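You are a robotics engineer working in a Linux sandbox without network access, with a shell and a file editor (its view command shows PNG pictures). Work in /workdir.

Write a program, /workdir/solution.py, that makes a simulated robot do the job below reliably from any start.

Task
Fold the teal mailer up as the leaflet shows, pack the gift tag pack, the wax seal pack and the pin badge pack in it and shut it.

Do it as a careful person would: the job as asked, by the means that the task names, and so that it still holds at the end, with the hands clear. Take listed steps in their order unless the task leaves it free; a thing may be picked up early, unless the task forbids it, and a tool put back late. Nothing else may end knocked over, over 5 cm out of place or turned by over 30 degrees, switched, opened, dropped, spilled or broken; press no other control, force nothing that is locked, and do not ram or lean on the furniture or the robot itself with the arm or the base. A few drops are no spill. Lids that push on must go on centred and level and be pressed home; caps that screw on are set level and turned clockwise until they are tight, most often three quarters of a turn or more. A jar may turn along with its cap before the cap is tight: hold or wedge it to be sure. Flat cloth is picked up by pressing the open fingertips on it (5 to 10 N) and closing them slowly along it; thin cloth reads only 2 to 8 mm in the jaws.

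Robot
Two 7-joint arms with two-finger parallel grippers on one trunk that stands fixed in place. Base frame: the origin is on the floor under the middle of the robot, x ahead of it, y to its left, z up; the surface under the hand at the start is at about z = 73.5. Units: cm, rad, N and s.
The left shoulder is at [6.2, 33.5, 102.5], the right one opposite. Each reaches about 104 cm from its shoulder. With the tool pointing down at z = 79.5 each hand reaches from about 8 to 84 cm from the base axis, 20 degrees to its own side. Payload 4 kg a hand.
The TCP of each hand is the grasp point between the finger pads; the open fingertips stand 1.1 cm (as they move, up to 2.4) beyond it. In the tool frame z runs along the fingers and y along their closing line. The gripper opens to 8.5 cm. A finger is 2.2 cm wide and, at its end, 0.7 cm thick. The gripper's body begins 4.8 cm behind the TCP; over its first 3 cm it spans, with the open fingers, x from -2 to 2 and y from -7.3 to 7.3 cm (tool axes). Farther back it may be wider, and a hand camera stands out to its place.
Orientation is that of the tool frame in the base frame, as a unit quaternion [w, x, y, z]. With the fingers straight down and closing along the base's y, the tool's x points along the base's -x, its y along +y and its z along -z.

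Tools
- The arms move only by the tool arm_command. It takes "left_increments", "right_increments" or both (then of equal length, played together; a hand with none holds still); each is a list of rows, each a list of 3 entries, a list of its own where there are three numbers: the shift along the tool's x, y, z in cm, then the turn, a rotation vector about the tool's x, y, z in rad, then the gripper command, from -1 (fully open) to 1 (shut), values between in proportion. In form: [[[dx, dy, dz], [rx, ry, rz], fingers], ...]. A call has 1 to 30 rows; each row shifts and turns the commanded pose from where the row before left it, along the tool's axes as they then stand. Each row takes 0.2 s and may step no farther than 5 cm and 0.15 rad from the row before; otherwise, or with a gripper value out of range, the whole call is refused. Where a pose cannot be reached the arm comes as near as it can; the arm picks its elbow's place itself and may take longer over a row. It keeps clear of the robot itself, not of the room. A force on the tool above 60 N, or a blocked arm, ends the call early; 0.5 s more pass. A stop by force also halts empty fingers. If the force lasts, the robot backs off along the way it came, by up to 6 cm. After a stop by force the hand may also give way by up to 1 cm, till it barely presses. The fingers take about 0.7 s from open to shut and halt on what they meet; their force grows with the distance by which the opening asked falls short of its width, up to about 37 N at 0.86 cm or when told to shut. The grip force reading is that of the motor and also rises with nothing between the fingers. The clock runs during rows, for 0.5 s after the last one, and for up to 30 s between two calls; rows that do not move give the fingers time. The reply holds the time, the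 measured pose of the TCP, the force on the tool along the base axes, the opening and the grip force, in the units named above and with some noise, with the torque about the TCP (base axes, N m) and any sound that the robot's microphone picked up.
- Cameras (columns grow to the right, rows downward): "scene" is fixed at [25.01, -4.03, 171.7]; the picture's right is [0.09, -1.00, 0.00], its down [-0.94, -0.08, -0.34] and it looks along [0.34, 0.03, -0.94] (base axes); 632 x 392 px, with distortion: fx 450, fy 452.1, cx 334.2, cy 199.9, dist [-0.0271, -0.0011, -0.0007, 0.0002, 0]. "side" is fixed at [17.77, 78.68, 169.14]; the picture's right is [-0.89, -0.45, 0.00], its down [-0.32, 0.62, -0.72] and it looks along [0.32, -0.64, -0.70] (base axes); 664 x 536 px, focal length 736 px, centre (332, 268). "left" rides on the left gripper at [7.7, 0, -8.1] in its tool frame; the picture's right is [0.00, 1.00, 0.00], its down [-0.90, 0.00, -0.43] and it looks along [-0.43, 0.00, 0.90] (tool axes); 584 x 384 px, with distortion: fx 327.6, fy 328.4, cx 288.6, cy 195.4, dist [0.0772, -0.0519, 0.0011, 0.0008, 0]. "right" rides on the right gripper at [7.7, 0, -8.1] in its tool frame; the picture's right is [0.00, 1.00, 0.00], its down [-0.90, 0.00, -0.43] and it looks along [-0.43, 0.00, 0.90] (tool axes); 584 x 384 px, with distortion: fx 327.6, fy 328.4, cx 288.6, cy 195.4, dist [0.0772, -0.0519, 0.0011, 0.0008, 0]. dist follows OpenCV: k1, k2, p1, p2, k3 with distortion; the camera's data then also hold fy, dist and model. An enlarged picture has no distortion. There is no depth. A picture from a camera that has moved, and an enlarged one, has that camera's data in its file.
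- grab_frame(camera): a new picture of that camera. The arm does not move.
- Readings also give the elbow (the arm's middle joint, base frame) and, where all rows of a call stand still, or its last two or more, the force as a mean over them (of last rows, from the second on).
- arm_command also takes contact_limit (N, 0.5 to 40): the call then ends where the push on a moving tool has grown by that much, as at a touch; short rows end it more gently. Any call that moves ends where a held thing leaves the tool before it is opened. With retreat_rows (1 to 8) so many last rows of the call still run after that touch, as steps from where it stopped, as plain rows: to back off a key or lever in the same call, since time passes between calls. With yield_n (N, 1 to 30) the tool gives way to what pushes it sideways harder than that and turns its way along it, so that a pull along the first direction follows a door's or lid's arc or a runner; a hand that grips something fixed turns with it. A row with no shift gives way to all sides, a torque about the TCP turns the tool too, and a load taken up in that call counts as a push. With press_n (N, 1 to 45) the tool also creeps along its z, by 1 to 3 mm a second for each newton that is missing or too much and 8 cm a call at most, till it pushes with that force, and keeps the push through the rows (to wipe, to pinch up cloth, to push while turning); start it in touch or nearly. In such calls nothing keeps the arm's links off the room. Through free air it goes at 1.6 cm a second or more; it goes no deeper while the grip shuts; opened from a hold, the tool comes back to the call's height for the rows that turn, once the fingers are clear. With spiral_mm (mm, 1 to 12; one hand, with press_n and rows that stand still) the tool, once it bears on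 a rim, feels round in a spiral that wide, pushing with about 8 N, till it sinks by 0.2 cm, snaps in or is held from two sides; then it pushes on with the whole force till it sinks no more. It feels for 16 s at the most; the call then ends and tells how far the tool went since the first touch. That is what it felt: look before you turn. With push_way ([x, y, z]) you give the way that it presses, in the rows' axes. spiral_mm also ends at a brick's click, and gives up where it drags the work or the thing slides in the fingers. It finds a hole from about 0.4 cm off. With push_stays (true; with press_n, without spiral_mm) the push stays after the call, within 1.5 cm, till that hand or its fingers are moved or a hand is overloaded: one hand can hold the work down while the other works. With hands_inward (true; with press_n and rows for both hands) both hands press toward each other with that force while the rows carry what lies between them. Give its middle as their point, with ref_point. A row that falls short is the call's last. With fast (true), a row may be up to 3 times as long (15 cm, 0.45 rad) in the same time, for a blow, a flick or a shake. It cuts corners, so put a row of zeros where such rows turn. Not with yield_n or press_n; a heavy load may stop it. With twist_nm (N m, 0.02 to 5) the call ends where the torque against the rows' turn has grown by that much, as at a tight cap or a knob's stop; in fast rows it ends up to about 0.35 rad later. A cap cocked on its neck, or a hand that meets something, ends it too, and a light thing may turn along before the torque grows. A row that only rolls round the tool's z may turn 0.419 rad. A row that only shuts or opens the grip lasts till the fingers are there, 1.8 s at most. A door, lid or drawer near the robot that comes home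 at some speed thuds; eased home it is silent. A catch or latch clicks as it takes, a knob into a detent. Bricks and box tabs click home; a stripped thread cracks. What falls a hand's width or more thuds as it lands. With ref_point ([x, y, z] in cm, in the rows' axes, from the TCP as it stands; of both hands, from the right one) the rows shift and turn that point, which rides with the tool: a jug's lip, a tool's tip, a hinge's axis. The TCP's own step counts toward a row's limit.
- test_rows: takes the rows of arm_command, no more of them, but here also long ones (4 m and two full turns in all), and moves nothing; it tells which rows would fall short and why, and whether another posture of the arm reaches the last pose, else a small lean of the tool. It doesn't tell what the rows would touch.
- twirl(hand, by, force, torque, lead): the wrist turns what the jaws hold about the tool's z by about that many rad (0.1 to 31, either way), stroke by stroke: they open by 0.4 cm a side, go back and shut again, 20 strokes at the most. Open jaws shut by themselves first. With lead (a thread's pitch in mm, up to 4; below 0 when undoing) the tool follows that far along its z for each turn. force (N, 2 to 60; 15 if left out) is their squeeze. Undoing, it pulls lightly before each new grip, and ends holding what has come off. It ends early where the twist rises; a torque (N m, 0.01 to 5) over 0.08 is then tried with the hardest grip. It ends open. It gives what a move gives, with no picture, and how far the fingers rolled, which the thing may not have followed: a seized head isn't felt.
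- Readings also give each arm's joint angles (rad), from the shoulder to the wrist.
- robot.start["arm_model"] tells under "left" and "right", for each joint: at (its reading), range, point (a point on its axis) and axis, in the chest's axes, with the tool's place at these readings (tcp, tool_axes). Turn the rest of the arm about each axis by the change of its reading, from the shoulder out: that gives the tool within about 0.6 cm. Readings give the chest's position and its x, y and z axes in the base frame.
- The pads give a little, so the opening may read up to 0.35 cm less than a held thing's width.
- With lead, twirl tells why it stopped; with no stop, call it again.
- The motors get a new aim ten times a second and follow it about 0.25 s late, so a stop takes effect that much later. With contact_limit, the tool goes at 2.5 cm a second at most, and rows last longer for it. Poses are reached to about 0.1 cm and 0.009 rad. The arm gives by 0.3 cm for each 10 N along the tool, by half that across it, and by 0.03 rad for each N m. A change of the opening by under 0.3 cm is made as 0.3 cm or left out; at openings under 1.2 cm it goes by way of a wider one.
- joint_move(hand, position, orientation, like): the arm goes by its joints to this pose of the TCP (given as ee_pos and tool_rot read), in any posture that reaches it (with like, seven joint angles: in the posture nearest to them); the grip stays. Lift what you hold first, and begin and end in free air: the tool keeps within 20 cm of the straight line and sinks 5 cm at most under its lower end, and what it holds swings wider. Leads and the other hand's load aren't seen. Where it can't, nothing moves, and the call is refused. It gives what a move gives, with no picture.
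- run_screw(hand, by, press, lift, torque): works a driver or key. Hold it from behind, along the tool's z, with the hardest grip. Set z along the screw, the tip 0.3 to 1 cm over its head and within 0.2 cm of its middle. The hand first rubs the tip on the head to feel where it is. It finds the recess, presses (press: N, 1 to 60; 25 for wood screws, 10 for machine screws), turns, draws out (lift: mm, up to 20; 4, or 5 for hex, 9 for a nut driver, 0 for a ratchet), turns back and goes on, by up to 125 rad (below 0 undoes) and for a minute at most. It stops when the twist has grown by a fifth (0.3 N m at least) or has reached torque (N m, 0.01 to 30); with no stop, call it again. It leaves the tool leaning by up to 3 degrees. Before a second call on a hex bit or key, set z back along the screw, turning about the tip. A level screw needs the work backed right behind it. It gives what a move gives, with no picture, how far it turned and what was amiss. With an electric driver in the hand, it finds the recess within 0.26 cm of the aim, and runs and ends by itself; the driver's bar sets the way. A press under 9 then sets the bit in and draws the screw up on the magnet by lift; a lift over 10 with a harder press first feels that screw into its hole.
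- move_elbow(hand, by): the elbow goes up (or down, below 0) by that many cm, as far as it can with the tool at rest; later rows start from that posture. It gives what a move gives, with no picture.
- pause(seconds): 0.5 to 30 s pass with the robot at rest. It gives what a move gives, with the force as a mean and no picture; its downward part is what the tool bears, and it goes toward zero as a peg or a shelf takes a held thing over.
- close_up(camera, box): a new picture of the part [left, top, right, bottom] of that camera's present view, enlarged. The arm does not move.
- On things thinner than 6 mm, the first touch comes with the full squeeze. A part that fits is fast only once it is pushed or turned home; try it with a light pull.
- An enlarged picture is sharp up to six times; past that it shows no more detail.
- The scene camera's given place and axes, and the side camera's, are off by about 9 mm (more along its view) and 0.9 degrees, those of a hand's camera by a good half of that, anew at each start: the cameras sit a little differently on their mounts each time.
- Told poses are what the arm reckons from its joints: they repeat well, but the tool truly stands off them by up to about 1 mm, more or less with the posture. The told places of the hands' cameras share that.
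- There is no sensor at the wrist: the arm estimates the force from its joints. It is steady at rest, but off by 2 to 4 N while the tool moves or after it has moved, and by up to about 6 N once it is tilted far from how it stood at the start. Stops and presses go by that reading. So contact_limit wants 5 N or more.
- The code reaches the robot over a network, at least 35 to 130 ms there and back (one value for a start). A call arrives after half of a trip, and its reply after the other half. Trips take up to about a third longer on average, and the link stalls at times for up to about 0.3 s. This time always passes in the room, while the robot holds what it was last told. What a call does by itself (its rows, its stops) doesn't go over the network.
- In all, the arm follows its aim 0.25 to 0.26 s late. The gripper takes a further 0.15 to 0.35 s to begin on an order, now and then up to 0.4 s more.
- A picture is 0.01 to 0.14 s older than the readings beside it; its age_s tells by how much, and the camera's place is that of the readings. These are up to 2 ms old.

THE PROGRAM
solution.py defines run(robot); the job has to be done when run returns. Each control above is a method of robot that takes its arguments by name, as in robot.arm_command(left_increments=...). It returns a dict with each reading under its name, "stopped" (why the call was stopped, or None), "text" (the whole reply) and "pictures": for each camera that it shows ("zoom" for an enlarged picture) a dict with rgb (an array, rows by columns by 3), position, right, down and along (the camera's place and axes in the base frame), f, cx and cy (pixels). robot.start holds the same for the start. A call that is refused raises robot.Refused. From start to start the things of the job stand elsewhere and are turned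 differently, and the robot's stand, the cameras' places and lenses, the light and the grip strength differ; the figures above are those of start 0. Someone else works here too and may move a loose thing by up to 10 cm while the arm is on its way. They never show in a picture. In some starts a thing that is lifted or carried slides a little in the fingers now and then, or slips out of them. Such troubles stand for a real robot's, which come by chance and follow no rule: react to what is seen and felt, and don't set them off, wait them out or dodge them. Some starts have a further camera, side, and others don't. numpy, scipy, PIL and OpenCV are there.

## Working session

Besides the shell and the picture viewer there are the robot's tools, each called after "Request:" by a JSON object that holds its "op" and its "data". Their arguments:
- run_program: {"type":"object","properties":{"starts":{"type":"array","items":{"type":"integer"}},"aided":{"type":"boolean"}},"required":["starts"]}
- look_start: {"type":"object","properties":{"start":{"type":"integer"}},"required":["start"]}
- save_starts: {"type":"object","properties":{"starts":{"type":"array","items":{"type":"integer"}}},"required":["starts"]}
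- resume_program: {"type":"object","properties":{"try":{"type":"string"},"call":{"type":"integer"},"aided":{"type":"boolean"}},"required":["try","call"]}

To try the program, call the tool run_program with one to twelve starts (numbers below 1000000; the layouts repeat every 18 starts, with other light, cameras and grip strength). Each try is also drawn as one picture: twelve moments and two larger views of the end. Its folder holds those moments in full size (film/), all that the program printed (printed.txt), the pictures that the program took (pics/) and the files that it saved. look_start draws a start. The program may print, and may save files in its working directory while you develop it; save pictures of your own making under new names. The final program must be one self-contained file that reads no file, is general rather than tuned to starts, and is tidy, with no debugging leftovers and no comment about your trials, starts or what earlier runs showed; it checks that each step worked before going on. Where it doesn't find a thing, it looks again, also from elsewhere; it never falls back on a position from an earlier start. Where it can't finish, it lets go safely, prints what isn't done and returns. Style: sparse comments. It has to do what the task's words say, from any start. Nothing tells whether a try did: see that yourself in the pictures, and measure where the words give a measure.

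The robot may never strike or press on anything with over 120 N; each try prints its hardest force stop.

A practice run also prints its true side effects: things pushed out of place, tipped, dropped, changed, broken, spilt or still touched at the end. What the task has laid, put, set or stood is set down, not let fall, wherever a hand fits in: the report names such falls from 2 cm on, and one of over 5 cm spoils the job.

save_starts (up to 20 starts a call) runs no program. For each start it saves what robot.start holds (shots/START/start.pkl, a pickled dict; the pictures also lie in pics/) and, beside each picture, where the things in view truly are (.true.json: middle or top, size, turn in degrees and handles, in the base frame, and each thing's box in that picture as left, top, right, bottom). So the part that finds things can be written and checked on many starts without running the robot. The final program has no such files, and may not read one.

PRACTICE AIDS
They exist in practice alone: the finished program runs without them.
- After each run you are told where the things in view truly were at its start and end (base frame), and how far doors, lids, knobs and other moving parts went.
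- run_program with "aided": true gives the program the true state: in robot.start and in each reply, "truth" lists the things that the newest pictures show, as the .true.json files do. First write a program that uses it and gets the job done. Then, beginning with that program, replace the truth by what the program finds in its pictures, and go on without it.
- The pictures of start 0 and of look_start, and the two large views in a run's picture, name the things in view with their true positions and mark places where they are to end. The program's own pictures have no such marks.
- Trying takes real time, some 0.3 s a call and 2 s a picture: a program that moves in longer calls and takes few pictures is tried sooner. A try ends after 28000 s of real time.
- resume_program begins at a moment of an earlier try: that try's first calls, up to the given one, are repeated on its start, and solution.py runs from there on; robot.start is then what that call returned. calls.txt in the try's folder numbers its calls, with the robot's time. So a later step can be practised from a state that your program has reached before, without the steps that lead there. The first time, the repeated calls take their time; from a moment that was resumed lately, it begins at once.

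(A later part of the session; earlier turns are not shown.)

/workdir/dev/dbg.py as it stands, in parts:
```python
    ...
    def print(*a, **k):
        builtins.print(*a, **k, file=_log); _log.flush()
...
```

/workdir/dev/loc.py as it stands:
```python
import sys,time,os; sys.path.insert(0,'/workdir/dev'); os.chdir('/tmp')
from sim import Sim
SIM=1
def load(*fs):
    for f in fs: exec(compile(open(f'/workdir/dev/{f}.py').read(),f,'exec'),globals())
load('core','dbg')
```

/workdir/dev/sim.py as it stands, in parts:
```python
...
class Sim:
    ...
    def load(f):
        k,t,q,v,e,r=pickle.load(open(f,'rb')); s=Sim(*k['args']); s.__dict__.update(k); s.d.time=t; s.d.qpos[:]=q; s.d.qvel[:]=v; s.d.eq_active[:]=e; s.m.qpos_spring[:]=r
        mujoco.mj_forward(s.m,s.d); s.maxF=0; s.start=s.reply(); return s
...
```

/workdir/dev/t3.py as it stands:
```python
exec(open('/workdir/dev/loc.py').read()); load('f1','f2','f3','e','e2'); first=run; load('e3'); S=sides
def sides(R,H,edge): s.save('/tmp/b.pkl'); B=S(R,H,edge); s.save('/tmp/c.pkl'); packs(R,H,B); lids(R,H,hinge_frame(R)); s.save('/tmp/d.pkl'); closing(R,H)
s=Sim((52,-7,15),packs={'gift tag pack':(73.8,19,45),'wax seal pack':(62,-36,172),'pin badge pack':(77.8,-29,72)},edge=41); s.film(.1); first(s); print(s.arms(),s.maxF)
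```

```bash
cd /workdir; cat dev/sim.py; cat dev/arm.py
```

```text
"""My own stand-in for the robot and the mailer, for designing motions."""
import numpy as np, mujoco, cv2, copy, pickle
from scipy.spatial.transform import Rotation as Rot
A=np.array
Z0=73.5
def mir(p): return [(x,-y) for x,y in p]
def fx(p): return [(-x,y) for x,y in p]
EAR=[(6.22,9.0),(6.22,14.0),(6.6,14.4),(10.4,14.4),(11.7,12.0),(11.92,9.0)]
WING=[(12.4,8.2),(12.45,9.0),(12.85,10.0),(13.55,11.0),(14.7,12.0),(16.15,13.0),(17.1,13.55),(20.85,13.55),(22.8,8.2)]
def rect(x0,x1,y0,y1): return [(x0,y0),(x1,y0),(x1,y1),(x0,y1)]
PAN={'base':(None,None,None,[rect(-5.9,5.9,-9.33,9.33)],0)}
PAN['front wall']=('base',(-5.9,0),(0,1,0),[rect(-12.12,-5.9,-9,9)],18)
PAN['back wall']=('base',(5.9,0),(0,-1,0),[rect(5.9,12.21,-9,9)],18)
PAN['lid']=('back wall',(12.21,0),(0,-1,0),[rect(12.21,23.5,-8.2,8.2)],16.4)
t=[(23.5,7.72),(26.8,7.72),(28,7.4),(28.8,6.6),(29.1,5.4)]
PAN['tuck flap']=('lid',(23.5,0),(0,-1,0),[t+mir(t)[::-1]],15.4)
for n,s in(('left',1),('right',-1)):
    m=(lambda p:p) if s>0 else mir
    ax=(s,0,0)
    PAN[n+' front ear']=('front wall',(-9.12,9*s),ax,[m(fx(EAR))],5.7)
    PAN[n+' back ear']=('back wall',(9.12,9*s),ax,[m(EAR)],5.7)
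    PAN[n+' lid wing']=('lid',(17.77,8.2*s),ax,[m(WING)],10.4)
    PAN[n+' outer wall']=('base',(0,9.33*s),ax,[m([(-5.85,9.33),(-6,10),(-6,15.62),(6,15.62),(6,10),(5.85,9.33)])],11.8)
    PAN[n+' wall top']=(n+' outer wall',(0,15.62*s),ax,[m(rect(-5.58,5.58,15.62,16.31))],11.2)
    PAN[n+' inner wall']=(n+' wall top',(0,16.31*s),ax,[m([(-5.55,16.31),(-5.28,22.27),(5.28,22.27),(5.55,16.31)])],11.2)
PACKS={'gift tag pack':(8.8,5.2),'wax seal pack':(7,4.8),'pin badge pack':(7.8,4.4)}
def V(a): return ' '.join(f'{x/100:.6f}' for x in np.ravel(a))
def build(box,packs,mu_f,mu_c,mu_t,kk,edge):
    meshes=[]
    def mesh(pts):
        meshes.append(f'<mesh name="m{len(meshes)}" vertex="{V(pts)}"/>'); return f'm{len(meshes)-1}'
    def body(n):
        par,piv,ax,polys,L=PAN[n]; piv=A(piv or (0,0))
        if par is None:
            s=f'<body name="{n}" pos="{V([box[0],box[1],Z0+.15])}" euler="0 0 {np.radians(box[2])}"><freejoint name="base"/>'
        else:
            pp=A(PAN[par][1] or (0,0)); k=kk*L*0.573
            s=f'<body name="{n}" pos="{V([*(piv-pp),0])}"><joint name="{n}" axis="{ax[0]} {ax[1]} 0" range="-2.0 2.97" stiffness="{k}" damping="{k*0.02}" armature="2e-5" frictionloss="{k*0.065}" solreflimit="0.004 1" solreffriction="0.004 1" solimpfriction=".999 .999 .001"/>'
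        for p in polys:
            q=A(p)-piv; pts=[(x,y,z) for x,y in q for z in(-.15,.15)]
            s+=f'<geom type="mesh" mesh="{mesh(pts)}" density="170" friction="{mu_c}" rgba=".25 .6 .58 1"/>'
        if 'inner' in n:
            sg=1 if 'left' in n else -1
            s+=f'<site name="{n}" pos="{V([0,sg*6.1,0])}"/>'
            for x in(-3,3): s+=f'<geom type="box" pos="{V([x,sg*6.03,0])}" size="{V([1.05,.09,.15])}" density="170" friction="{mu_c}" rgba="1 1 1 1"/>'
        if par is None:
            for nn,sg in(('left',1),('right',-1)): s+=f'<site name="{nn} slot" pos="{V([0,sg*8.64,.19])}"/>'
        for c in PAN:
            if PAN[c][0]==n: s+=body(c)
        return s+'</body>'
    def hand(h):
        G='class="g"'
        s=f'<body name="{h}" pos="0 {1 if h=="left" else -1} 2" gravcomp="1"><freejoint name="{h}"/><inertial pos="0 0 0" mass="2" diaginertia=".02 .02 .02"/>'
        s+=f'<geom {G} type="mesh" mesh="{mesh([(x,y*k,z) for x in(-1.25,1.25) for k in(1,-1) for y,z in((1.5,-4.9),(4.3,-8.3),(3.75,-10.5))])}"/>'
        s+=f'<geom {G} type="cylinder" pos="{V([0,0,-12.6])}" size="{V([3.75,2.6])}"/>'
        s+=f'<geom {G} type="cylinder" pos="{V([0,0,-24])}" size="{V([4.3,9])}" rgba=".8 .8 .8 1"/>'
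        s+=f'<geom {G} type="box" pos="{V([5.3,0,-16.5])}" size="{V([2.2,4.6,1.8])}" rgba=".8 .8 .8 1"/>'
        s+=f'<geom {G} type="box" pos="{V([-4.3,0,-10.4])}" size="{V([1.2,1.8,2.1])}"/>'
        s+=f'<geom {G} type="box" pos="{V([8.5,0,-9.8])}" euler="0 -0.445 0" size="{V([1.8,1.8,1.7])}"/>'
        for i in(0,1):
            f=f'{h}{i}'; I='<inertial pos="0 0 0" mass=".01" diaginertia="1e-5 1e-5 1e-5"/>'
            def cap(a,b,w,r):
                d=A(b)-a; n=A([-d[1],d[0]])/np.linalg.norm(d); e=d/np.linalg.norm(d)
                P=[A(a)+r*n,A(a)-r*n,A(b)+r*n,A(b)-r*n,A(a)-.8*r*e+.5*r*n,A(a)-.8*r*e-.5*r*n,A(b)+.8*r*e+.5*r*n,A(b)+.8*r*e-.5*r*n]
                return f'<geom {G} type="mesh" mesh="{mesh([(x,*p) for p in P for x in(-w,w)])}"/>'
            s+=f'<body euler="0 0 {i*np.pi}" gravcomp="1"><body name="{f}s" pos="{V([0,1.32,-7.77])}" gravcomp="1"><joint name="{f}s" class="f"/>{I}{cap((0,0),(3.7,4.4),1.7,.6)}'
            s+=f'<body name="{f}f" pos="{V([0,3.7,4.4])}" gravcomp="1"><joint name="{f}f" class="f"/>{I}'
            pad=[(x*k,y,z) for k in(1,-1) for y in(-.75,-.1) for x,z in((1.1,.7),(1.1,4.1),(.98,4.36),(.72,4.47))]
            s+=f'<geom {G} name="{f}pad" type="mesh" mesh="{mesh(pad)}" friction="{mu_f}" rgba=".55 .55 .55 1"/>'
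            fo=[(x,y,z) for x in(-.7,.7) for y,z in((-.1,3.82),(.3,3.82),(.52,3.35),(2.35,-.4),(2.2,-1.1),(1.6,-1.2),(-.5,-.2),(-.5,.4))]
            s+=f'<geom {G} type="mesh" mesh="{mesh(fo)}"/></body></body>'
            s+=f'<body name="{f}d" pos="{V([0,3.06,-8.37])}" gravcomp="1"><joint name="{f}d" class="f"/>{I}{cap((0,0),(3.15,-.41),.5,.6)}{cap((3.15,-.41),(3.76,4.35),1.3,.55)}</body></body>'
        return s+'</body>'
    wb=body('base')+hand('left')+hand('right')
    col={'g':'.95 .5 .7','w':'.8 .15 .15','p':'.9 .8 .1'}
    for n,(x,y,a) in packs.items():
        wb+=f'<body name="{n}" pos="{V([x,y,Z0+.8])}" euler="0 0 {np.radians(a)}"><freejoint name="{n}"/><geom type="box" size="{V([PACKS[n][0]/2,PACKS[n][1]/2,.8])}" mass=".03" friction="{mu_c}" rgba="{col[n[0]]} 1"/></body>'
    eq=''.join(f'<joint joint1="{h}{i}{k}" joint2="{h}0s" polycoef="0 {c} 0 0 0" solref=".004 1" solimp=".99 .999 .001"/>' for h in('left','right') for i,k,c in((0,'f',-1),(0,'d',1),(1,'s',1),(1,'f',-1),(1,'d',1)))
    eq+=''.join(f'<connect name="{n} latch" site1="{n} inner wall" site2="{n} slot" active="false" solref=".01 1"/>' for n in('left','right'))
    return f'''<mujoco><compiler angle="radian"/><option timestep="0.002" integrator="implicitfast" cone="elliptic" impratio="10" noslip_iterations="4"><flag multiccd="enable"/></option>
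<default><geom solref="0.004 1" solimp=".98 .995 .001" contype="1" conaffinity="7"/><default class="g"><geom priority="1" friction=".6" rgba=".2 .2 .2 1" contype="2" conaffinity="1" mass="0"/></default><default class="f"><joint axis="1 0 0" armature=".002" damping=".02"/></default></default>
<asset>{''.join(meshes)}</asset><worldbody><geom name="table" type="box" pos="{edge/100+.5} 0 {Z0/100-.015}" size=".5 .8 .015" friction="{mu_t}" rgba=".87 .73 .5 1"/>{wb}</worldbody><equality>{eq}</equality></mujoco>'''
def w2q(w): return np.arctan2(3.7,4.4)-np.arcsin(np.clip((3.7-(8.54-w)/2)/5.749,-1,1))
def q2w(q): return 8.54-2*(3.7-5.749*np.sin(np.arctan2(3.7,4.4)-q))
H=('left','right')
class Refused(Exception): pass
class Sim:
    Refused=Refused
    def __init__(s,box=(54,0,0),packs={},mu_f=1.,mu_c=.4,mu_t=.3,kk=.017,edge=30.,frac=.58,seed=0,err=0.):
        s.args=(box,packs,mu_f,mu_c,mu_t,kk,edge)
        s.m=m=mujoco.MjModel.from_xml_string(build(*s.args)); s.d=d=mujoco.MjData(m); s.frac=frac
        s.rng=np.random.default_rng(seed); s.off={h:s.rng.normal(0,err,3) for h in H}
        s.J=[n for n in PAN if PAN[n][0]]; s.ja=A([m.joint(n).qposadr[0] for n in s.J])
        s.lo=np.zeros(len(s.J)); s.peak=np.zeros(len(s.J))
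        s.cmd={};s.aim={};s.w={};s.wa={};s.F={};s.stay={h:None for h in H}; s.hist=[]; s.maxF=0; s.frames=[]; s.every=None; s.sounds=[]; s.trace=[]
        for h,y in(('left',20),('right',-25)):
            s.cmd[h]=[A([50.,y,103]),np.diag([-1.,1,-1])]; s.aim[h]=copy.deepcopy(s.cmd[h]); s.w[h]=s.wa[h]=8.5; s.F[h]=np.zeros(3)
            a=m.joint(h).qposadr[0]; d.qpos[a:a+7]=[*s.cmd[h][0]/100,0,0,1,0]
        s.wq={h:[8.5]*12 for h in H}
        s.ix={h:(m.body(h).id,m.joint(h).qposadr[0],m.joint(h).dofadr[0],m.joint(h+'0s').qposadr[0],m.joint(h+'0s').dofadr[0]) for h in H}
        mujoco.mj_forward(m,d); s.tick(5); s.start=s.reply()
    def pose(s,h):
        b=s.ix[h][0]; return s.d.xpos[b]*100-s.off[h],s.d.xmat[b].reshape(3,3).copy()
    def tick(s,n=1):
        m,d=s.m,s.d
        for _ in range(n):   # 20 ms
            tq={}
            for h in H:
                c,a=s.cmd[h],s.aim[h]
                if s.stay[h]: s.creep(h,*s.stay[h])
                a[0]=a[0]+(c[0]-a[0])*.14; a[1]=a[1]@Rot.from_rotvec(Rot.from_matrix(a[1].T@c[1]).as_rotvec()*.14).as_matrix()
                s.wq[h].append(s.w[h]); w=s.wq[h].pop(0); s.wa[h]+=np.clip(w-s.wa[h],-.25,.25)
                q=np.zeros(4); mujoco.mju_mat2Quat(q,a[1].ravel()); tq[h]=((a[0]+s.off[h])/100,q,w2q(s.wa[h]-(.3 if s.wa[h]<.05 else 0)),np.clip(q2w(d.qpos[s.ix[h][3]])-w,0,.86))
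            e=np.zeros(3)
            for k in range(10):
                for h in H:
                    b,qa,da,ga,gd=s.ix[h]; p,q,g,short=tq[h]
                    dp=p-d.qpos[qa:qa+3]; z=s.aim[h][1][:,2]
                    F=5500*dp-2200*z*(z@dp); d.qfrc_applied[da:da+3]=F-170*d.qvel[da:da+3]
                    mujoco.mju_subQuat(e,q,d.qpos[qa+3:qa+7]); d.qfrc_applied[da+3:da+6]=33*e-1.4*d.qvel[da+3:da+6]
                    lim=(18+22*short)*.11
                    d.qfrc_applied[gd]=min(max(200*(g-d.qpos[ga])-1.5*d.qvel[gd],-lim),lim)
                mujoco.mj_step(m,d)
            mujoco.mj_rnePostConstraint(m,d)
            for h in H:
                b=s.ix[h][0]; f=d.cfrc_ext[b:b+9,3:].sum(0); s.F[h]+=(f-s.F[h])*.3; s.maxF=max(s.maxF,np.linalg.norm(s.F[h]))
            q=d.qpos[s.ja]; r=m.qpos_spring[s.ja]; y=np.radians(14.5)
            s.peak=np.maximum(s.peak,q)
            s.lo=np.minimum(s.lo,q); up=s.frac*(q-y); r=np.where(q-r>y,np.maximum(r,np.minimum(up,q-y)),r)
            top=s.frac*np.maximum(s.peak-y,0); r=np.where(r-q>y,np.minimum(r,np.maximum(top-s.frac*(top-q-y),q+y)),r)
            m.qpos_spring[s.ja]=r
            for n in H:
                i=m.equality(n+' latch').id
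                if not d.eq_active[i]:
                    v=d.body('base').xmat.reshape(3,3).T@(d.site(n+' inner wall').xpos-d.site(n+' slot').xpos)*100
                    if abs(v[1])<.15 and v[2]<.1: d.eq_active[i]=1; s.sounds.append('click')
            if s.every and d.time>=s.nxt: s.nxt=d.time+s.every; s.frames.append((d.time,d.qpos.copy()))
            if round(d.time*50)%10==0: s.trace.append((d.time,{h:(*s.pose(h),s.width(h)) for h in H}))
    def film(s,every): s.every=every; s.nxt=0; s.frames=[]
    def creep(s,h,n,way):
        s.cmd[h][0]=s.cmd[h][0]+way*np.clip((n+s.F[h]@way)*.15,-2,2)*.02
    def width(s,h): return q2w(s.d.qpos[s.ix[h][3]])
    def ang(s): return {n:round(float(np.degrees(s.d.qpos[a])),1) for n,a in zip(s.J,s.ja)}
    def truth(s):
        out=[]
        for n in ['base']+list(s.args[1]):
            b=s.d.body(n); M=b.xmat.reshape(3,3); yaw=np.degrees(np.arctan2(M[1,0],M[0,0]))
            out.append(dict(name='teal mailer' if n=='base' else n,centre=np.round(b.xpos*100,1).tolist(),yaw=round(yaw-(90 if n=='base' else 0),0),tilt=round(np.degrees(np.arccos(min(M[2,2],1)))),size=PACKS.get(n)))
        for n,a in s.ang().items(): out.append(dict(name='teal mailer '+n,now=a,pivot=np.round(s.d.body(n).xpos*100,1).tolist()))
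        return out
    def reply(s,stopped=None):
        r=dict(stopped=stopped,t=round(s.d.time,1),pictures={},truth=s.truth(),text=' '.join(s.sounds)); s.sounds=[]
        for h in H:
            p,M=s.pose(h); q=Rot.from_matrix(M).as_quat()
            r.update({h+'_ee_pos':np.round(p,2).tolist(),h+'_tool_rot':[q[3],*q[:3]],h+'_force':np.round(s.F[h],1).tolist(),h+'_width':round(max(s.width(h),0),2),h+'_gripper_force':0})
        return r
    def arm_command(s,left_increments=None,right_increments=None,contact_limit=None,press_n=None,push_stays=False,push_way=None,**k):
        R={h:r for h,r in zip(H,(left_increments,right_increments)) if r}; n=len(next(iter(R.values())))
        assert n<=30 and all(len(r)==n for r in R.values())
        for h,rows in R.items():
            s.stay[h]=None
            for r in rows:
                if np.linalg.norm(r[0])>5.001 or (np.linalg.norm(r[1])>.1501 and (np.hypot(*r[1][:2])>1e-4 or abs(r[1][2])>.419)): raise Refused(f'row too long {r}')
        F0={h:s.F[h].copy() for h in R}; way={h:s.cmd[h][1]@A(push_way or [0,0,1.]) for h in R}; stop=None
        for i in range(n):
            N=10 if not contact_limit else int(max(10,max(np.linalg.norm(R[h][i][0]) for h in R)/2.5*50))
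            st={h:(s.cmd[h][1]@A(R[h][i][0])/N,Rot.from_rotvec(A(R[h][i][1])/N).as_matrix()) for h in R}
            for h in R: s.w[h]=(1-R[h][i][2])*4.25
            for j in range(N):
                for h in R:
                    s.cmd[h]=[s.cmd[h][0]+st[h][0],s.cmd[h][1]@st[h][1]]
                    if press_n: s.creep(h,press_n,way[h])
                s.tick()
                for h in R:
                    if np.linalg.norm(s.F[h])>60: stop='force above 60 N'
                    if contact_limit and np.linalg.norm(s.F[h]-F0[h])>contact_limit: stop='the force on the tool changed by as much as was asked'
                if stop: break
            if stop:
                for h in R: s.cmd[h]=list(s.pose(h))
                break
        if press_n and not stop:
            for h in R: s.stay[h]=(press_n,way[h])
        s.tick(25)
        if not push_stays:
            for h in R: s.stay[h]=None
        r=s.reply(stop); s.tick(4); return r
    def joint_move(s,hand,position,orientation,like=None):
        p0,M0=s.cmd[hand]; q=orientation; M=Rot.from_quat([*q[1:],q[0]]).as_matrix(); rv=Rot.from_matrix(M0.T@M).as_rotvec(); s.stay[hand]=None
        for f in np.linspace(0,1,100): s.cmd[hand]=[p0+(A(position)-p0)*f,M0@Rot.from_rotvec(rv*f).as_matrix()]; s.tick()
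        s.tick(25); return s.reply()
    def pause(s,seconds): s.tick(int(seconds*50)); return s.reply()
    def grab_frame(s,camera): return dict(pictures={camera:dict(rgb=np.zeros((4,4,3),'u1'))},truth=s.truth())
    def close_up(s,camera,box): return s.grab_frame('zoom')
    def arms(s,t0=0):
        from arm import Arm
        ar=s.__dict__.setdefault('_ar',{h:Arm(h) for h in H}); worst={h:[0,0,9,0,0] for h in H}; dmin=(99,0)
        for t,P in s.trace:
            L={}
            for h in H:
                e,a,w,J=ar[h].to(*P[h][:2]); q=ar[h].q; W=worst[h]; L[h]=J[3],J[5],P[h][0]-P[h][1][:,2]*8
                if t<t0: continue
                if e+a/5>W[0]: W[0:2]=e+a/5,t
                W[2]=min(W[2],q[5]); W[3]=max(W[3],abs(q[6])); W[4]=max(W[4],q[3])
            f=np.linspace(0,1,8)[:,None]; X={h:np.vstack([L[h][i]+f*(L[h][i+1]-L[h][i]) for i in(0,1)]) for h in H}
            if t>=t0: dmin=min(dmin,(np.linalg.norm(X['left'][:,None]-X['right'],axis=2).min(),t))
        s.trace=[]
        return ' '.join(f'{h[0]}: short {w[0]:.1f}@{w[1]:.1f} q6min {w[2]:.2f} q7max {w[3]:.2f} q4max {w[4]:.2f};' for h,w in worst.items())+f' arm gap {dmin[0]:.1f}@{dmin[1]:.1f}'
    def save(s,f):
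        d=s.d; pickle.dump(({k:v for k,v in s.__dict__.items() if k not in('m','d','frames')},d.time,d.qpos.copy(),d.qvel.copy(),d.eq_active.copy(),s.m.qpos_spring.copy()),open(f,'wb'))
    @staticmethod
    def load(f):
        k,t,q,v,e,r=pickle.load(open(f,'rb')); s=Sim(*k['args']); s.__dict__.update(k); s.d.time=t; s.d.qpos[:]=q; s.d.qvel[:]=v; s.d.eq_active[:]=e; s.m.qpos_spring[:]=r
        mujoco.mj_forward(s.m,s.d); s.maxF=0; s.start=s.reply(); return s
    def faces(s):
        if hasattr(s,'_fc'): return s._fc
        from scipy.spatial import ConvexHull
        m=s.m; out=[]
        for g in range(1,m.ngeom):
            z=m.geom_size[g]
            if m.geom_type[g]==7: i=m.geom_dataid[g]; v=m.mesh_vert[m.mesh_vertadr[i]:m.mesh_vertadr[i]+m.mesh_vertnum[i]].astype(float)
            elif m.geom_type[g]==6: v=A([(a,b,c) for a in(-1,1) for b in(-1,1) for c in(-1,1)])*z
            else: v=A([(z[0]*np.cos(a),z[0]*np.sin(a),c*z[1]) for a in np.arange(12)*np.pi/6 for c in(-1,1)])
            h=ConvexHull(v); fs=[]
            for e in np.unique(np.round(h.equations,4),axis=0):
                P=v[abs(v@e[:3]+e[3])<1.2e-4]
                if len(P)>2: fs.append((e[:3],P))
            out.append((g,fs))
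        s._fc=out; return out
    def render(s,eye,at,f=700,size=(400,300),qpos=None,up=(0,0,1)):
        m=s.m; d=s.d
        if qpos is not None: d=mujoco.MjData(m); d.qpos[:]=qpos; mujoco.mj_kinematics(m,d)
        eye=A(eye,float); z=A(at)-eye; z/=np.linalg.norm(z); x=np.cross(z,up); x/=np.linalg.norm(x); C=A([x,np.cross(z,x),z]); W,Hh=size
        im=np.zeros((Hh,W,3),'u1'); im[:]=(222,190,135); zb=np.zeros((Hh,W),'f4'); L=A([-.35,.45,.82])
        e=s.args[6]; a,b=[((A([e,y,Z0])-eye)@C.T) for y in(-30,30)]
        if min(a[2],b[2])>1: cv2.line(im,*[tuple(np.round(v[:2]/v[2]*f+(W/2,Hh/2)).astype(int).tolist()) for v in(a,b)],(90,60,30))
        for g,fs in s.faces():
            M=d.geom_xmat[g].reshape(3,3); o=d.geom_xpos[g]*100
            for n,P in fs:
                nw=M@n; Q=(P@M.T*100+o-eye)@C.T; nc=C@nw; k=nc@Q[0]
                if k>=0 or Q[:,2].min()<1: continue
                uv=Q[:,:2]/Q[:,2:]*f+(W/2,Hh/2); a=np.maximum(np.floor(uv.min(0)).astype(int),0); b=np.minimum(np.ceil(uv.max(0)).astype(int)+1,size)
                if (b<=a).any(): continue
                mk=np.zeros((b[1]-a[1],b[0]-a[0]),'u1'); hull=cv2.convexHull(np.round((uv-a)*16).astype('i4'))
                cv2.fillConvexPoly(mk,hull,2,8,4); cv2.polylines(mk,[hull],True,1,1,8,4)
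                iz=(nc[0]*(np.arange(a[0],b[0])-W/2)[None]/f+nc[1]*(np.arange(a[1],b[1])-Hh/2)[:,None]/f+nc[2])/k
                iz=np.clip(iz,1/Q[:,2].max(),1/Q[:,2].min()); Zb=zb[a[1]:b[1],a[0]:b[0]]; w=(mk>0)&(iz>Zb); Zb[w]=iz[w]
                c=m.geom_rgba[g,:3]*255*(.72+.38*(nw@L)); im[a[1]:b[1],a[0]:b[0]][w]=np.clip(c[None]*np.where(mk[w]==1,.65,1)[:,None],0,255)
        return im
    def sheet(s,name,views=((-45,-25,35),),n=12,cols=4,t0=0,t1=1e9,f=620,at=(0,0,6),size=(400,300)):
        fr=[x for x in s.frames if t0<=x[0]<=t1]; fr=[fr[i] for i in np.unique(np.linspace(0,len(fr)-1,n).astype(int))]; ims=[]
        b=s.args[0]; M=Rot.from_euler('z',b[2],degrees=True).as_matrix(); o=A([b[0],b[1],Z0])
        for t,q in fr:
            for v in views:
                im=s.render(o+M@(A(v)+at),o+M@A(at),f,size,q); cv2.putText(im,f'{t:.1f}',(3,14),0,.5,(200,0,0)); ims.append(im)
        while len(ims)%cols: ims.append(ims[0]*0)
        cv2.imwrite(name,np.vstack([np.hstack(ims[i:i+cols]) for i in range(0,len(ims),cols)])[...,::-1])
    def touches(s,t0,t1,hand=None):
        m=s.m; d=mujoco.MjData(m); last=None
        for t,q in s.frames:
            if not t0<=t<=t1: continue
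            d.qpos[:]=q; mujoco.mj_kinematics(m,d); mujoco.mj_collision(m,d); S=set()
            for c in d.contact:
                g=sorted(c.geom,key=lambda g:m.geom_contype[g]); 
                if m.geom_contype[g[1]]!=2: continue
                b=m.body(m.geom_bodyid[g[1]]); k=g[1]-b.geomadr[0]; n=b.name
                if hand and not n.startswith(hand): continue
                part=n[0]+':'+(['palm','cyl','arm','mount','rear','cam'][k] if n in H else {'f':['pad','foll'][k%2],'s':'inner','d':'outer'}[n[-1]]+n[-2])
                S.add(part+'-'+(''.join(w[0] for w in m.body(m.geom_bodyid[g[0]]).name.split()) or 'T'))
            if S!=last: print(f'{t:.1f}',*sorted(S),end=' | '); last=S
        print()
import numpy as np,pickle
from scipy.spatial.transform import Rotation as Rot
A=np.array
_S=pickle.load(open('/workdir/shots/0/start.pkl','rb')); CH=A([0,0,102.5])
def rod(a,t):
    K=A([[0,-a[2],a[1]],[a[2],0,-a[0]],[-a[1],a[0],0]]); return np.eye(3)+np.sin(t)*K+(1-np.cos(t))*K@K
class Arm:
    def __init__(s,h):
        m=_S['arm_model'][h]; s.h=h; s.at=A(m['at']); s.rg=A(m['range']); s.P=A(m['point'])+CH; s.ax=A(m['axis']); s.ax/=np.linalg.norm(s.ax,axis=1)[:,None]
        s.tcp=A(m['tcp'])+CH; s.M=Rot.from_matrix(A(m['tool_axes']).T).as_matrix(); s.q=s.at.copy()
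    def fk(s,q):
        R=np.eye(3); t=np.zeros(3); P=[];X=[]
        for i in range(7):
            P.append(R@s.P[i]+t); X.append(R@s.ax[i]); r=rod(s.ax[i],q[i]-s.at[i]); t=t+R@(s.P[i]-r@s.P[i]); R=R@r
        return R@s.tcp+t,R@s.M,A(P),A(X)
    def ik(s,p,M,q=None,n=30,null=1.):
        q=(s.q if q is None else q).copy(); mid=s.rg.mean(1); hw=(s.rg[:,1]-s.rg[:,0])/2
        for it in range(n):
            c,R,P,X=s.fk(q); e=np.r_[(p-c)/20,Rot.from_matrix(M@R.T).as_rotvec()]
            J=np.vstack([np.cross(X,c-P).T/20,X.T]); Ji=J.T@np.linalg.inv(J@J.T+1e-3*np.eye(6))
            u=(q-mid)/hw; g=-np.sign(u)*np.maximum(abs(u)-.75,0)*2
            ge=np.cross(X,P[3]-P)[:,2]*(np.arange(7)<3)/150
            N=np.eye(7)-np.linalg.pinv(J)@J
            dq=Ji@e+(N@(g+ge)*.3*null if it<n-3 else 0); q=np.clip(q+dq*min(1,.3/abs(dq).max()),s.rg[:,0],s.rg[:,1])
        c,R,P,X=s.fk(q); return q,np.linalg.norm(p-c),np.degrees(np.linalg.norm(Rot.from_matrix(M@R.T).as_rotvec())),P
    def to(s,p,M,step=4):
        c,R,_,_=s.fk(s.q); rv=Rot.from_matrix(R.T@M).as_rotvec(); k=int(max(np.linalg.norm(p-c)/step,np.linalg.norm(rv)/.15))+1; worst=0
        for j in range(1,k+1):
            s.q,e,a,P=s.ik(c+(p-c)*j/k,R@Rot.from_rotvec(rv*j/k).as_matrix(),n=8); worst=max(worst,e)
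        return e,a,worst,P
if __name__=='__main__':
    np.set_printoptions(precision=2,suppress=True)
    exec(open('/workdir/dev/lib0.py').read().split('import builtins')[0]); exec(open('/workdir/dev/e.py').read())
    a=Arm('left'); print(a.fk(A([-0.119, 1.023, -0.695, 1.604, 0.307, 0.541, 2.646]))[0],a.to(A([55.07,5.7,75.96]),mat([0.001, 0.009, 0.976, -0.216]))[:3],a.q)
    a=Arm('right'); print(a.to(A([54.63, -9.99, 79.08]),DOWN)[:3],a.q,'real [0.045, 0.962, -0.737, 1.473, 0.716, 0.993, 2.15]')
    for bx,by in((43,0),(48,-8),(54.5,0),(54.5,-8),(54.5,5)):
        B=Box(bx,by,0); a=Arm('left'); p,M,_=side(B,'back',1,80,6.3,6,30,0); a.to(p+[0,5,15],DOWN); a.to(p+[0,5,15],rx(-60)@DOWN); a.to(p+[0,5,15],M)
        for th in(80,40,130):
            e,an,w,P=a.to(*side(B,'back',1,th,6.3,6,30,0)[:2]); print(bx,by,th,f'{e:.1f} {an:.1f} {w:.1f}',a.q,'el',P[3].round(),'wr',P[5].round())
```

```bash
cd /workdir; ls -la /tmp/*.pkl; (timeout 240 python3 -u dev/t3.py > /tmp/t3.log 2>&1; ./C 'xx' 170 < /tmp/t3.log | tail -60)
```

```text
-rw-r--r-- 1 agent agent    209 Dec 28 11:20 /tmp/B_side.pkl
-rw-r--r-- 1 agent agent  51154 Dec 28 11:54 /tmp/a.pkl
-rw-r--r-- 1 agent agent 207383 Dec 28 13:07 /tmp/b.pkl
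-rw-r--r-- 1 agent agent 338163 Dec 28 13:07 /tmp/c.pkl
-rw-r--r-- 1 agent agent 554590 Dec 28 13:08 /tmp/d.pkl
(5.2, 7.2) #94 t=134.2 box [47.1, -4.5, 73.9] 4 t2 bw=81 fw=88 lbe=92 lfe=94 llw=25 rbe=93 rfe=94 riw=41 rlw=3 row=84 rwt=54 |r e0.14,0.1 F[ 0 -2 2] w5.38
(5.1, 5.8) #95 t=135.2 box [47.1, -4.5, 73.9] 4 t2 bw=82 fw=88 lbe=92 lfe=94 llw=25 rbe=93 rfe=94 riw=48 rlw=3 row=86 rwt=64 |r e0.12,0.1 F[-0 -1 2] w4.97
(5.8, 4.3) #96 t=136.4 box [47.1, -4.5, 73.9] 4 t2 bw=82 fw=89 lbe=92 lfe=94 llw=25 rbe=89 rfe=94 riw=62 rlw=3 row=86 rwt=72 |r e0.11,0.1 F[-1 -0 2] w3.94
(6.9, 3.2) #97 t=137.5 box [47.1, -4.5, 73.9] 4 t1 bw=82 fw=89 lbe=92 lfe=94 llw=25 rbe=89 rfe=92 riw=80 rlw=3 row=88 rwt=75 |r e0.12,0.1 F[-0 1 2] w2.62
(7.9, 2.9) #98 t=138.5 box [47.1, -4.5, 73.9] 4 t2 bw=82 fw=89 lbe=92 lfe=94 llw=25 rbe=90 rfe=90 riw=93 rlw=3 row=89 rwt=79 |r e0.08,0.2 F[1 0 0] w1.61
(8.3, 2.9) #99 t=139.5 box [47.1, -4.5, 73.9] 4 t2 bw=82 fw=89 lbe=92 lfe=94 llw=25 rbe=90 rfe=90 riw=96 rlw=3 row=89 rwt=82 |r e0.07,0.1 F[-0 0 1] w1.19
 click
(8.65, 2.9) #100 t=140.5 box [47.1, -4.6, 73.9] 4 t2 bw=82 fw=88 lbe=92 lfe=94 llw=25 rbe=90 rfe=90 riw=98 rlw=3 row=90 rwt=83 |r e0.09,0.3 F[0 2 1] w0.95
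open #101 t=142.3 box [47.1, -4.5, 73.9] 4 t2 bw=82 fw=88 lbe=92 lfe=94 llw=25 rbe=90 rfe=90 riw=95 rlw=3 row=89 rwt=85 |l e0.06,0.1 F[ 0 1 -0] w0.28 |r e0.00,0.0 F[ 0 0 
locked #104 t=142.3 box [47.1, -4.5, 73.9] 4 t2 bw=82 fw=88 lbe=92 lfe=94 llw=25 rbe=90 rfe=90 riw=95 rlw=3 row=89 rwt=85
gripped #107 t=150.4 box [47.1, -4.6] 4 bw=82 fw=90 lbe=92 lfe=94 llw=25 rbe=90 rfe=90 riw=94 rlw=2 row=89 rwt=86 |l e0.06,0.0 F[-0 -0 0] w0 |r e0.05,0.0 F[-0 0 -0] w0.28
below #109 t=153.6 box [45.5, -4.6] 11 bw=82 fw=90 lbe=92 lfe=94 llw=25 rbe=90 rfe=90 riw=94 rlw=2 row=89 rwt=86 |l e0.07,0.0 F[-0 -0 0] w0 |r e0.06,0.1 F[0 0 0] w0.28
curled #110 t=156.9 box [47.1, -4.6] 4 bw=82 fw=90 lbe=92 lfe=94 liw=46 llw=22 low=85 lwt=63 lid=-2 rbe=90 rfe=90 riw=94 rlw=2 row=89 rwt=86 |l e0.15,0.1 F[-1 0 2] w0 |r 
curled #114 t=158.3 box [47.1, -4.6] 4 bw=82 fw=90 lbe=92 lfe=94 liw=25 llw=21 low=48 lwt=36 rbe=90 rfe=90 riw=94 rlw=2 row=89 rwt=86
up #117 t=164.3 box [47.1, -4.6] 4 bw=82 fw=90 lbe=92 lfe=94 liw=34 llw=21 low=67 lwt=47 rbe=90 rfe=90 riw=93 rlw=2 row=89 rwt=86 |l e0.10,0.1 F[-0 1 1] w8.4 |r e0.05,0.1
(8, 7.8) #118 t=165.4 box [47.1, -4.6] 4 bw=82 fw=90 lbe=92 lfe=94 liw=39 llw=21 low=69 lwt=53 rbe=90 rfe=90 riw=93 rlw=2 row=89 rwt=86 |l e0.09,0.1 F[0 1 1] w5.69
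(6.4, 7.6) #119 t=166.6 box [47.1, -4.6] 4 bw=82 fw=90 lbe=92 lfe=94 liw=40 llw=21 low=75 lwt=54 rbe=90 rfe=90 riw=93 rlw=2 row=89 rwt=86 |l e0.09,0.1 F[-0 1 1] w5.47
(5.2, 7.2) #120 t=167.6 box [47.1, -4.7] 4 bw=82 fw=90 lbe=92 lfe=94 liw=38 llw=21 low=88 lwt=50 rbe=90 rfe=90 riw=93 rlw=2 row=89 rwt=86 |l e0.16,0.1 F[0 2 3] w5.38
(5.1, 5.8) #121 t=168.6 box [47.1, -4.6] 4 bw=82 fw=90 lbe=92 lfe=94 liw=47 llw=21 low=89 lwt=59 rbe=90 rfe=90 riw=93 rlw=2 row=89 rwt=86 |l e0.16,0.0 F[0 2 3] w4.98
(5.8, 4.3) #122 t=169.8 box [47.1, -4.6] 4 bw=82 fw=90 lbe=92 lfe=94 liw=61 llw=21 low=89 lwt=69 rbe=90 rfe=90 riw=93 rlw=2 row=89 rwt=86 |l e0.18,0.1 F[-0 2 4] w3.95
(6.9, 3.2) #123 t=170.9 box [47.1, -4.7] 4 bw=82 fw=90 lbe=90 lfe=94 liw=77 llw=21 low=90 lwt=76 rbe=90 rfe=90 riw=93 rlw=2 row=89 rwt=86 |l e0.20,0.1 F[0 2 4] w2.63
(7.9, 2.9) #124 t=171.9 box [47.1, -4.6] 4 bw=82 fw=90 lbe=90 lfe=92 liw=91 llw=21 low=90 lwt=79 rbe=90 rfe=90 riw=93 rlw=2 row=89 rwt=86 |l e0.13,0.0 F[0 2 2] w1.63
(8.3, 2.9) #125 t=172.9 box [47.1, -4.7] 4 bw=82 fw=90 lbe=90 lfe=92 liw=96 llw=21 low=90 lwt=80 rbe=90 rfe=90 riw=93 rlw=2 row=89 rwt=86 |l e0.11,0.0 F[-0 1 2] w1.2
 click
(8.65, 2.9) #126 t=173.9 box [47.1, -4.7] 4 bw=82 fw=90 lbe=90 lfe=90 liw=98 llw=21 low=90 lwt=82 rbe=90 rfe=90 riw=93 rlw=2 row=89 rwt=86 |l e0.11,0.0 F[-0 0 1] w0.95
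open #127 t=175.7 box [47.1, -4.6] 4 bw=82 fw=90 lbe=90 lfe=90 liw=95 llw=21 low=89 lwt=84 rbe=90 rfe=90 riw=93 rlw=2 row=89 rwt=86 |l e0.01,0.0 F[-0 0 -0] w3.0 |r e0.06,
locked #130 t=175.7 box [47.1, -4.6] 4 bw=82 fw=90 lbe=90 lfe=90 liw=95 llw=21 low=89 lwt=84 rbe=90 rfe=90 riw=93 rlw=2 row=89 rwt=86
gift tag pack #135 t=186.0 box [47.4, -4.4] 6 bw=82 fw=90 lbe=90 lfe=90 liw=95 llw=21 low=89 lwt=84 rbe=90 rfe=90 riw=93 rlw=2 row=89 rwt=86 |l e0.02,0.0 F[ 0 -0 -0] w5.1
grip 0
None
set #139 t=192.3 box [44.3, -21.8] 26 bw=86 fw=90 lbe=90 lfe=90 liw=95 llw=27 low=89 lwt=84 lid=4 rbe=90 rfe=90 riw=93 rlw=2 row=89 rwt=86 |l e0.10,0.0 F[-0 -0 1] w5.18
{'name': 'gift tag pack', 'centre': [47.3, -4.7, 74.3], 'yaw': np.float64(4.0), 'tilt': 0, 'size': (8.8, 5.2)}
pin badge pack #146 t=201.7 box [44.2, -21.9] 27 bw=86 fw=90 lbe=90 lfe=90 liw=95 llw=27 low=89 lwt=84 lid=3 rbe=90 rfe=90 riw=93 rlw=2 row=89 rwt=86 |r e0.01,0.0 F[-0 -0
grip 0
None
set #150 t=208.0 box [-64.7, -18.1, -4288.4] -24 t53 bw=86 fw=90 lbe=90 lfe=90 liw=95 llw=27 low=89 lwt=84 rbe=90 rfe=90 riw=93 rlw=2 row=89 rwt=86 |r e0.12,0.1 F[-0 -0 2
{'name': 'pin badge pack', 'centre': [47.3, -4.7, 75.9], 'yaw': np.float64(4.0), 'tilt': 0, 'size': (7.8, 4.4)}
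wax seal pack #157 t=216.5 box [-359.8, -21.3, -64810.2] -164 t156 bw=86 fw=90 lbe=90 lfe=90 liw=95 llw=27 low=89 lwt=84 lid=-2 rbe=90 rfe=90 riw=93 rlw=2 row=89 rwt=86 |
grip 0
None
set #161 t=222.1 box [-556.2, -23.0, -142374.0] -175 t162 bw=86 fw=90 lbe=90 lfe=90 liw=95 llw=27 low=89 lwt=84 lid=-2 rbe=90 rfe=90 riw=93 rlw=2 row=89 rwt=86 |r e0.10,0
{'name': 'wax seal pack', 'centre': [47.3, -4.7, 77.5], 'yaw': np.float64(-176.0), 'tilt': 0, 'size': (7, 4.8)}
lid held #173 t=271.1 box [-2260.7, -27.1, -2139270.5] -136 t94 bw=86 fw=90 lbe=90 lfe=90 liw=95 llw=27 low=89 lwt=84 lid=-2 rbe=90 rfe=90 riw=93 rlw=2 row=89 rwt=86 |l e
tuck #175 t=275.0 box [-2398.8, -27.4, -2403519.9] -156 t96 bw=86 fw=90 lbe=90 lfe=90 liw=95 llw=27 low=89 lwt=84 lid=-2 rbe=90 rfe=90 riw=93 rlw=2 row=89 rwt=86 |l e0.06
tuck rest #179 t=276.6 box [-2456.8, -27.5, -2518867.1] -159 t97 bw=86 fw=90 lbe=90 lfe=90 liw=95 llw=27 low=89 lwt=84 lid=-2 rbe=90 rfe=90 riw=93 rlw=2 row=89 rwt=86
wing #181 t=281.6 box [-2627.1, -27.9, -2873614.6] -164 t99 bw=86 fw=90 lbe=90 lfe=90 liw=95 llw=27 low=89 lwt=84 lid=-2 rbe=90 rfe=90 riw=93 rlw=2 row=89 rwt=86 |l e0.06
wing #184 t=288.5 box [-2869.4, -28.5, -3418348.3] -166 t100 bw=86 fw=90 lbe=90 lfe=90 liw=95 llw=27 low=89 lwt=84 lid=-2 rbe=90 rfe=90 riw=93 rlw=2 row=89 rwt=86 |l e0.0
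wings #188 t=290.5 box [-2941.3, -28.7, -3589135.4] -167 t100 bw=86 fw=90 lbe=90 lfe=90 liw=95 llw=27 low=89 lwt=84 lid=-2 rbe=90 rfe=90 riw=93 rlw=2 row=89 rwt=86 |l e0.
backstop #208 t=417.1 box [-7362.0, -46.1, -22057880.9] -163 t81 bw=86 fw=90 lbe=90 lfe=90 liw=95 llw=27 low=89 lwt=84 lid=-2 rbe=90 rfe=90 riw=93 rlw=2 row=89 rwt=86 |l 
(92, 52) #229 t=547.1 box [-11894.2, -70.6, -57384904.1] -163 t77 bw=86 fw=90 lbe=90 lfe=90 liw=95 llw=27 low=89 lwt=84 lid=-2 rbe=90 rfe=90 riw=93 rlw=2 row=89 rwt=86 |r
(82, 70) #230 t=548.2 box [-11935.3, -70.8, -57781528.2] -163 t77 bw=86 fw=90 lbe=90 lfe=90 liw=95 llw=27 low=89 lwt=84 lid=-2 rbe=90 rfe=90 riw=93 rlw=2 row=89 rwt=86 |r
(69, 86) #231 t=549.4 box [-11976.4, -71.0, -58179518.2] -163 t77 bw=86 fw=90 lbe=90 lfe=90 liw=95 llw=27 low=89 lwt=84 lid=-2 rbe=90 rfe=90 riw=93 rlw=2 row=89 rwt=86 |r
(56, 100) #232 t=550.6 box [-12017.6, -71.2, -58578874.2] -163 t77 bw=86 fw=90 lbe=90 lfe=90 liw=95 llw=27 low=89 lwt=84 lid=-2 rbe=90 rfe=90 riw=93 rlw=2 row=89 rwt=86 |
(44, 111) #233 t=551.8 box [-12058.7, -71.4, -58979596.2] -163 t77 bw=86 fw=90 lbe=90 lfe=90 liw=95 llw=27 low=89 lwt=84 lid=-2 rbe=90 rfe=90 riw=93 rlw=2 row=89 rwt=86 |
(33, 116) #234 t=552.8 box [-12092.8, -71.6, -59313437.4] -163 t77 bw=86 fw=90 lbe=90 lfe=90 liw=95 llw=27 low=89 lwt=84 lid=-2 rbe=90 rfe=90 riw=93 rlw=2 row=89 rwt=86 |
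(23, 113) #235 t=553.7 box [-12126.9, -71.8, -59648220.8] -163 t77 bw=86 fw=90 lbe=90 lfe=90 liw=95 llw=27 low=89 lwt=84 lid=-2 rbe=90 rfe=90 riw=93 rlw=2 row=89 rwt=86 |
down #236 t=555.3 box [-12182.0, -72.0, -60189957.6] -163 t77 bw=86 fw=90 lbe=90 lfe=90 liw=95 llw=27 low=89 lwt=84 lid=-2 rbe=90 rfe=90 riw=93 rlw=2 row=89 rwt=86 |r e0.
pressed #237 t=557.1 box [-12244.0, -72.3, -60803202.3] -163 t77 bw=86 fw=90 lbe=90 lfe=90 liw=95 llw=27 low=89 lwt=84 lid=-2 rbe=90 rfe=90 riw=93 rlw=2 row=89 rwt=86 |r 
free #238 t=559.1 box [-12313.0, -72.6, -61489002.5] -163 t77 bw=86 fw=90 lbe=90 lfe=90 liw=95 llw=27 low=89 lwt=84 lid=-2 rbe=90 rfe=90 riw=93 rlw=2 row=89 rwt=86 |r e0.
end #242 t=561.1 box [-12384.7, -72.9, -62206594.0] -163 t78 bw=86 fw=90 lbe=90 lfe=90 liw=95 llw=27 low=89 lwt=84 lid=-2 rbe=90 rfe=90 riw=93 rlw=2 row=89 rwt=86
```

```bash
cd /workdir; python3 - <<'E'
import json
t=json.load(open('shots/0/pics/000_scene.true.json')) if 0 else None
import glob
f=sorted(glob.glob('shots/0/**/*.true.json',recursive=True)); print(f)
t=json.load(open([x for x in f if 'scene' in x][0]))
for k in (t if isinstance(t,list) else t.get('things',t)): print(str(k)[:330])
E
```

```text
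['shots/0/pics/000_left.true.json', 'shots/0/pics/000_right.true.json', 'shots/0/pics/000_scene.true.json', 'shots/0/pics/000_side.true.json']
{'name': 'teal mailer', 'centre': [56.6, -6.4, 73.6], 'size': [18.6, 11.8, 0.3], 'yaw': -92.0, 'tilt': 0, 'foot_top_z': [73.5, 73.8], 'box': [307, 194, 394, 254]}
{'name': 'gift tag pack', 'centre': [48.7, 21.3, 74.3], 'size': [8.8, 5.2, 1.6], 'yaw': 104.0, 'tilt': 0, 'foot_top_z': [73.5, 75.1], 'box': [203, 230, 245, 261]}
{'name': 'teal mailer inside', 'top': [57.0, -6.5, 73.8], 'size': [14.2, 9.1], 'yaw': -92.0}
{'name': 'wax seal pack', 'centre': [52.8, -34.2, 74.3], 'size': [7.0, 4.8, 1.6], 'yaw': -104.0, 'tilt': 0, 'foot_top_z': [73.5, 75.1], 'box': [455, 234, 489, 266]}
{'name': 'pin badge pack', 'centre': [69.5, -28.7, 74.3], 'size': [7.8, 4.4, 1.6], 'yaw': -68.0, 'tilt': 0, 'foot_top_z': [73.5, 75.1], 'box': [430, 165, 469, 192]}
{'name': 'teal mailer left outer wall', 'centre': [57.0, 6.1, 73.6], 'moves': 'turns', 'axis': [1.0, -0.03, 0.0], 'pivot': [56.9, 2.9, 73.6], 'now': -0.0, 'shut_open': [90.0, 0.0], 'box': [279, 190, 314, 243]}
{'name': 'teal mailer left wall top', 'centre': [57.2, 9.5, 73.6], 'moves': 'turns', 'axis': [1.0, -0.03, 0.0], 'pivot': [57.2, 9.2, 73.6], 'now': 0.0, 'shut_open': [90.0, 0.0], 'box': [276, 191, 287, 238]}
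{'name': 'teal mailer right inner wall', 'centre': [55.9, -25.8, 73.6], 'handles': [[55.9, -28.2, 73.6]], 'moves': 'turns', 'axis': [-1.0, 0.03, 0.0], 'pivot': [56.1, -22.7, 73.6], 'now': 0.0, 'shut_open': [90.0, 0.0], 'box': [421, 209, 452, 258]}
{'name': 'teal mailer left front ear', 'centre': [48.1, 5.5, 73.6], 'handles': [[48.6, 7.5, 73.6]], 'moves': 'turns', 'axis': [1.0, -0.03, 0.0], 'pivot': [47.8, 2.9, 73.6], 'now': -0.0, 'shut_open': [90.0, 0.0], 'box': [281, 242, 308, 270]}
{'name': 'teal mailer right front ear', 'centre': [47.3, -17.7, 73.6], 'handles': [[47.6, -19.8, 73.6]], 'moves': 'turns', 'axis': [-1.0, 0.03, 0.0], 'pivot': [47.2, -15.1, 73.6], 'now': -0.0, 'shut_open': [90.0, 0.0], 'box': [386, 255, 413, 281]}
{'name': 'teal mailer left inner wall', 'centre': [57.3, 13.0, 73.6], 'handles': [[57.4, 15.3, 73.6]], 'moves': 'turns', 'axis': [1.0, -0.03, 0.0], 'pivot': [57.2, 9.9, 73.6], 'now': 0.0, 'shut_open': [90.0, 0.0], 'box': [249, 190, 284, 238]}
{'name': 'teal mailer right wall top', 'centre': [56.1, -22.4, 73.6], 'moves': 'turns', 'axis': [-1.0, 0.03, 0.0], 'pivot': [56.1, -22.1, 73.6], 'now': 0.0, 'shut_open': [90.0, 0.0], 'box': [418, 208, 424, 256]}
{'name': 'folded white t-shirt', 'centre': [57.1, -50.9, 78.7], 'size': [18.9, 22.9, 2.1], 'yaw': -90.0, 'tilt': 0, 'foot_top_z': [77.7, 79.7], 'box': [512, 183, 600, 281]}
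{'name': 'teal mailer left back ear', 'centre': [65.9, 4.9, 73.6], 'handles': [[65.6, 6.9, 73.6]], 'moves': 'turns', 'axis': [1.0, -0.03, 0.0], 'pivot': [66.0, 2.2, 73.6], 'now': 0.0, 'shut_open': [90.0, 0.0], 'box': [293, 169, 319, 193]}
{'name': 'teal mailer right outer wall', 'centre': [56.2, -18.9, 73.6], 'moves': 'turns', 'axis': [-1.0, 0.03, 0.0], 'pivot': [56.3, -15.8, 73.6], 'now': -0.0, 'shut_open': [90.0, 0.0], 'box': [390, 203, 422, 257]}
{'name': 'teal mailer front wall', 'centre': [47.6, -6.1, 73.6], 'moves': 'turns', 'axis': [0.03, 1.0, 0.0], 'pivot': [50.7, -6.2, 73.6], 'now': 0.0, 'shut_open': [90.0, 0.0], 'box': [304, 243, 389, 282]}
```

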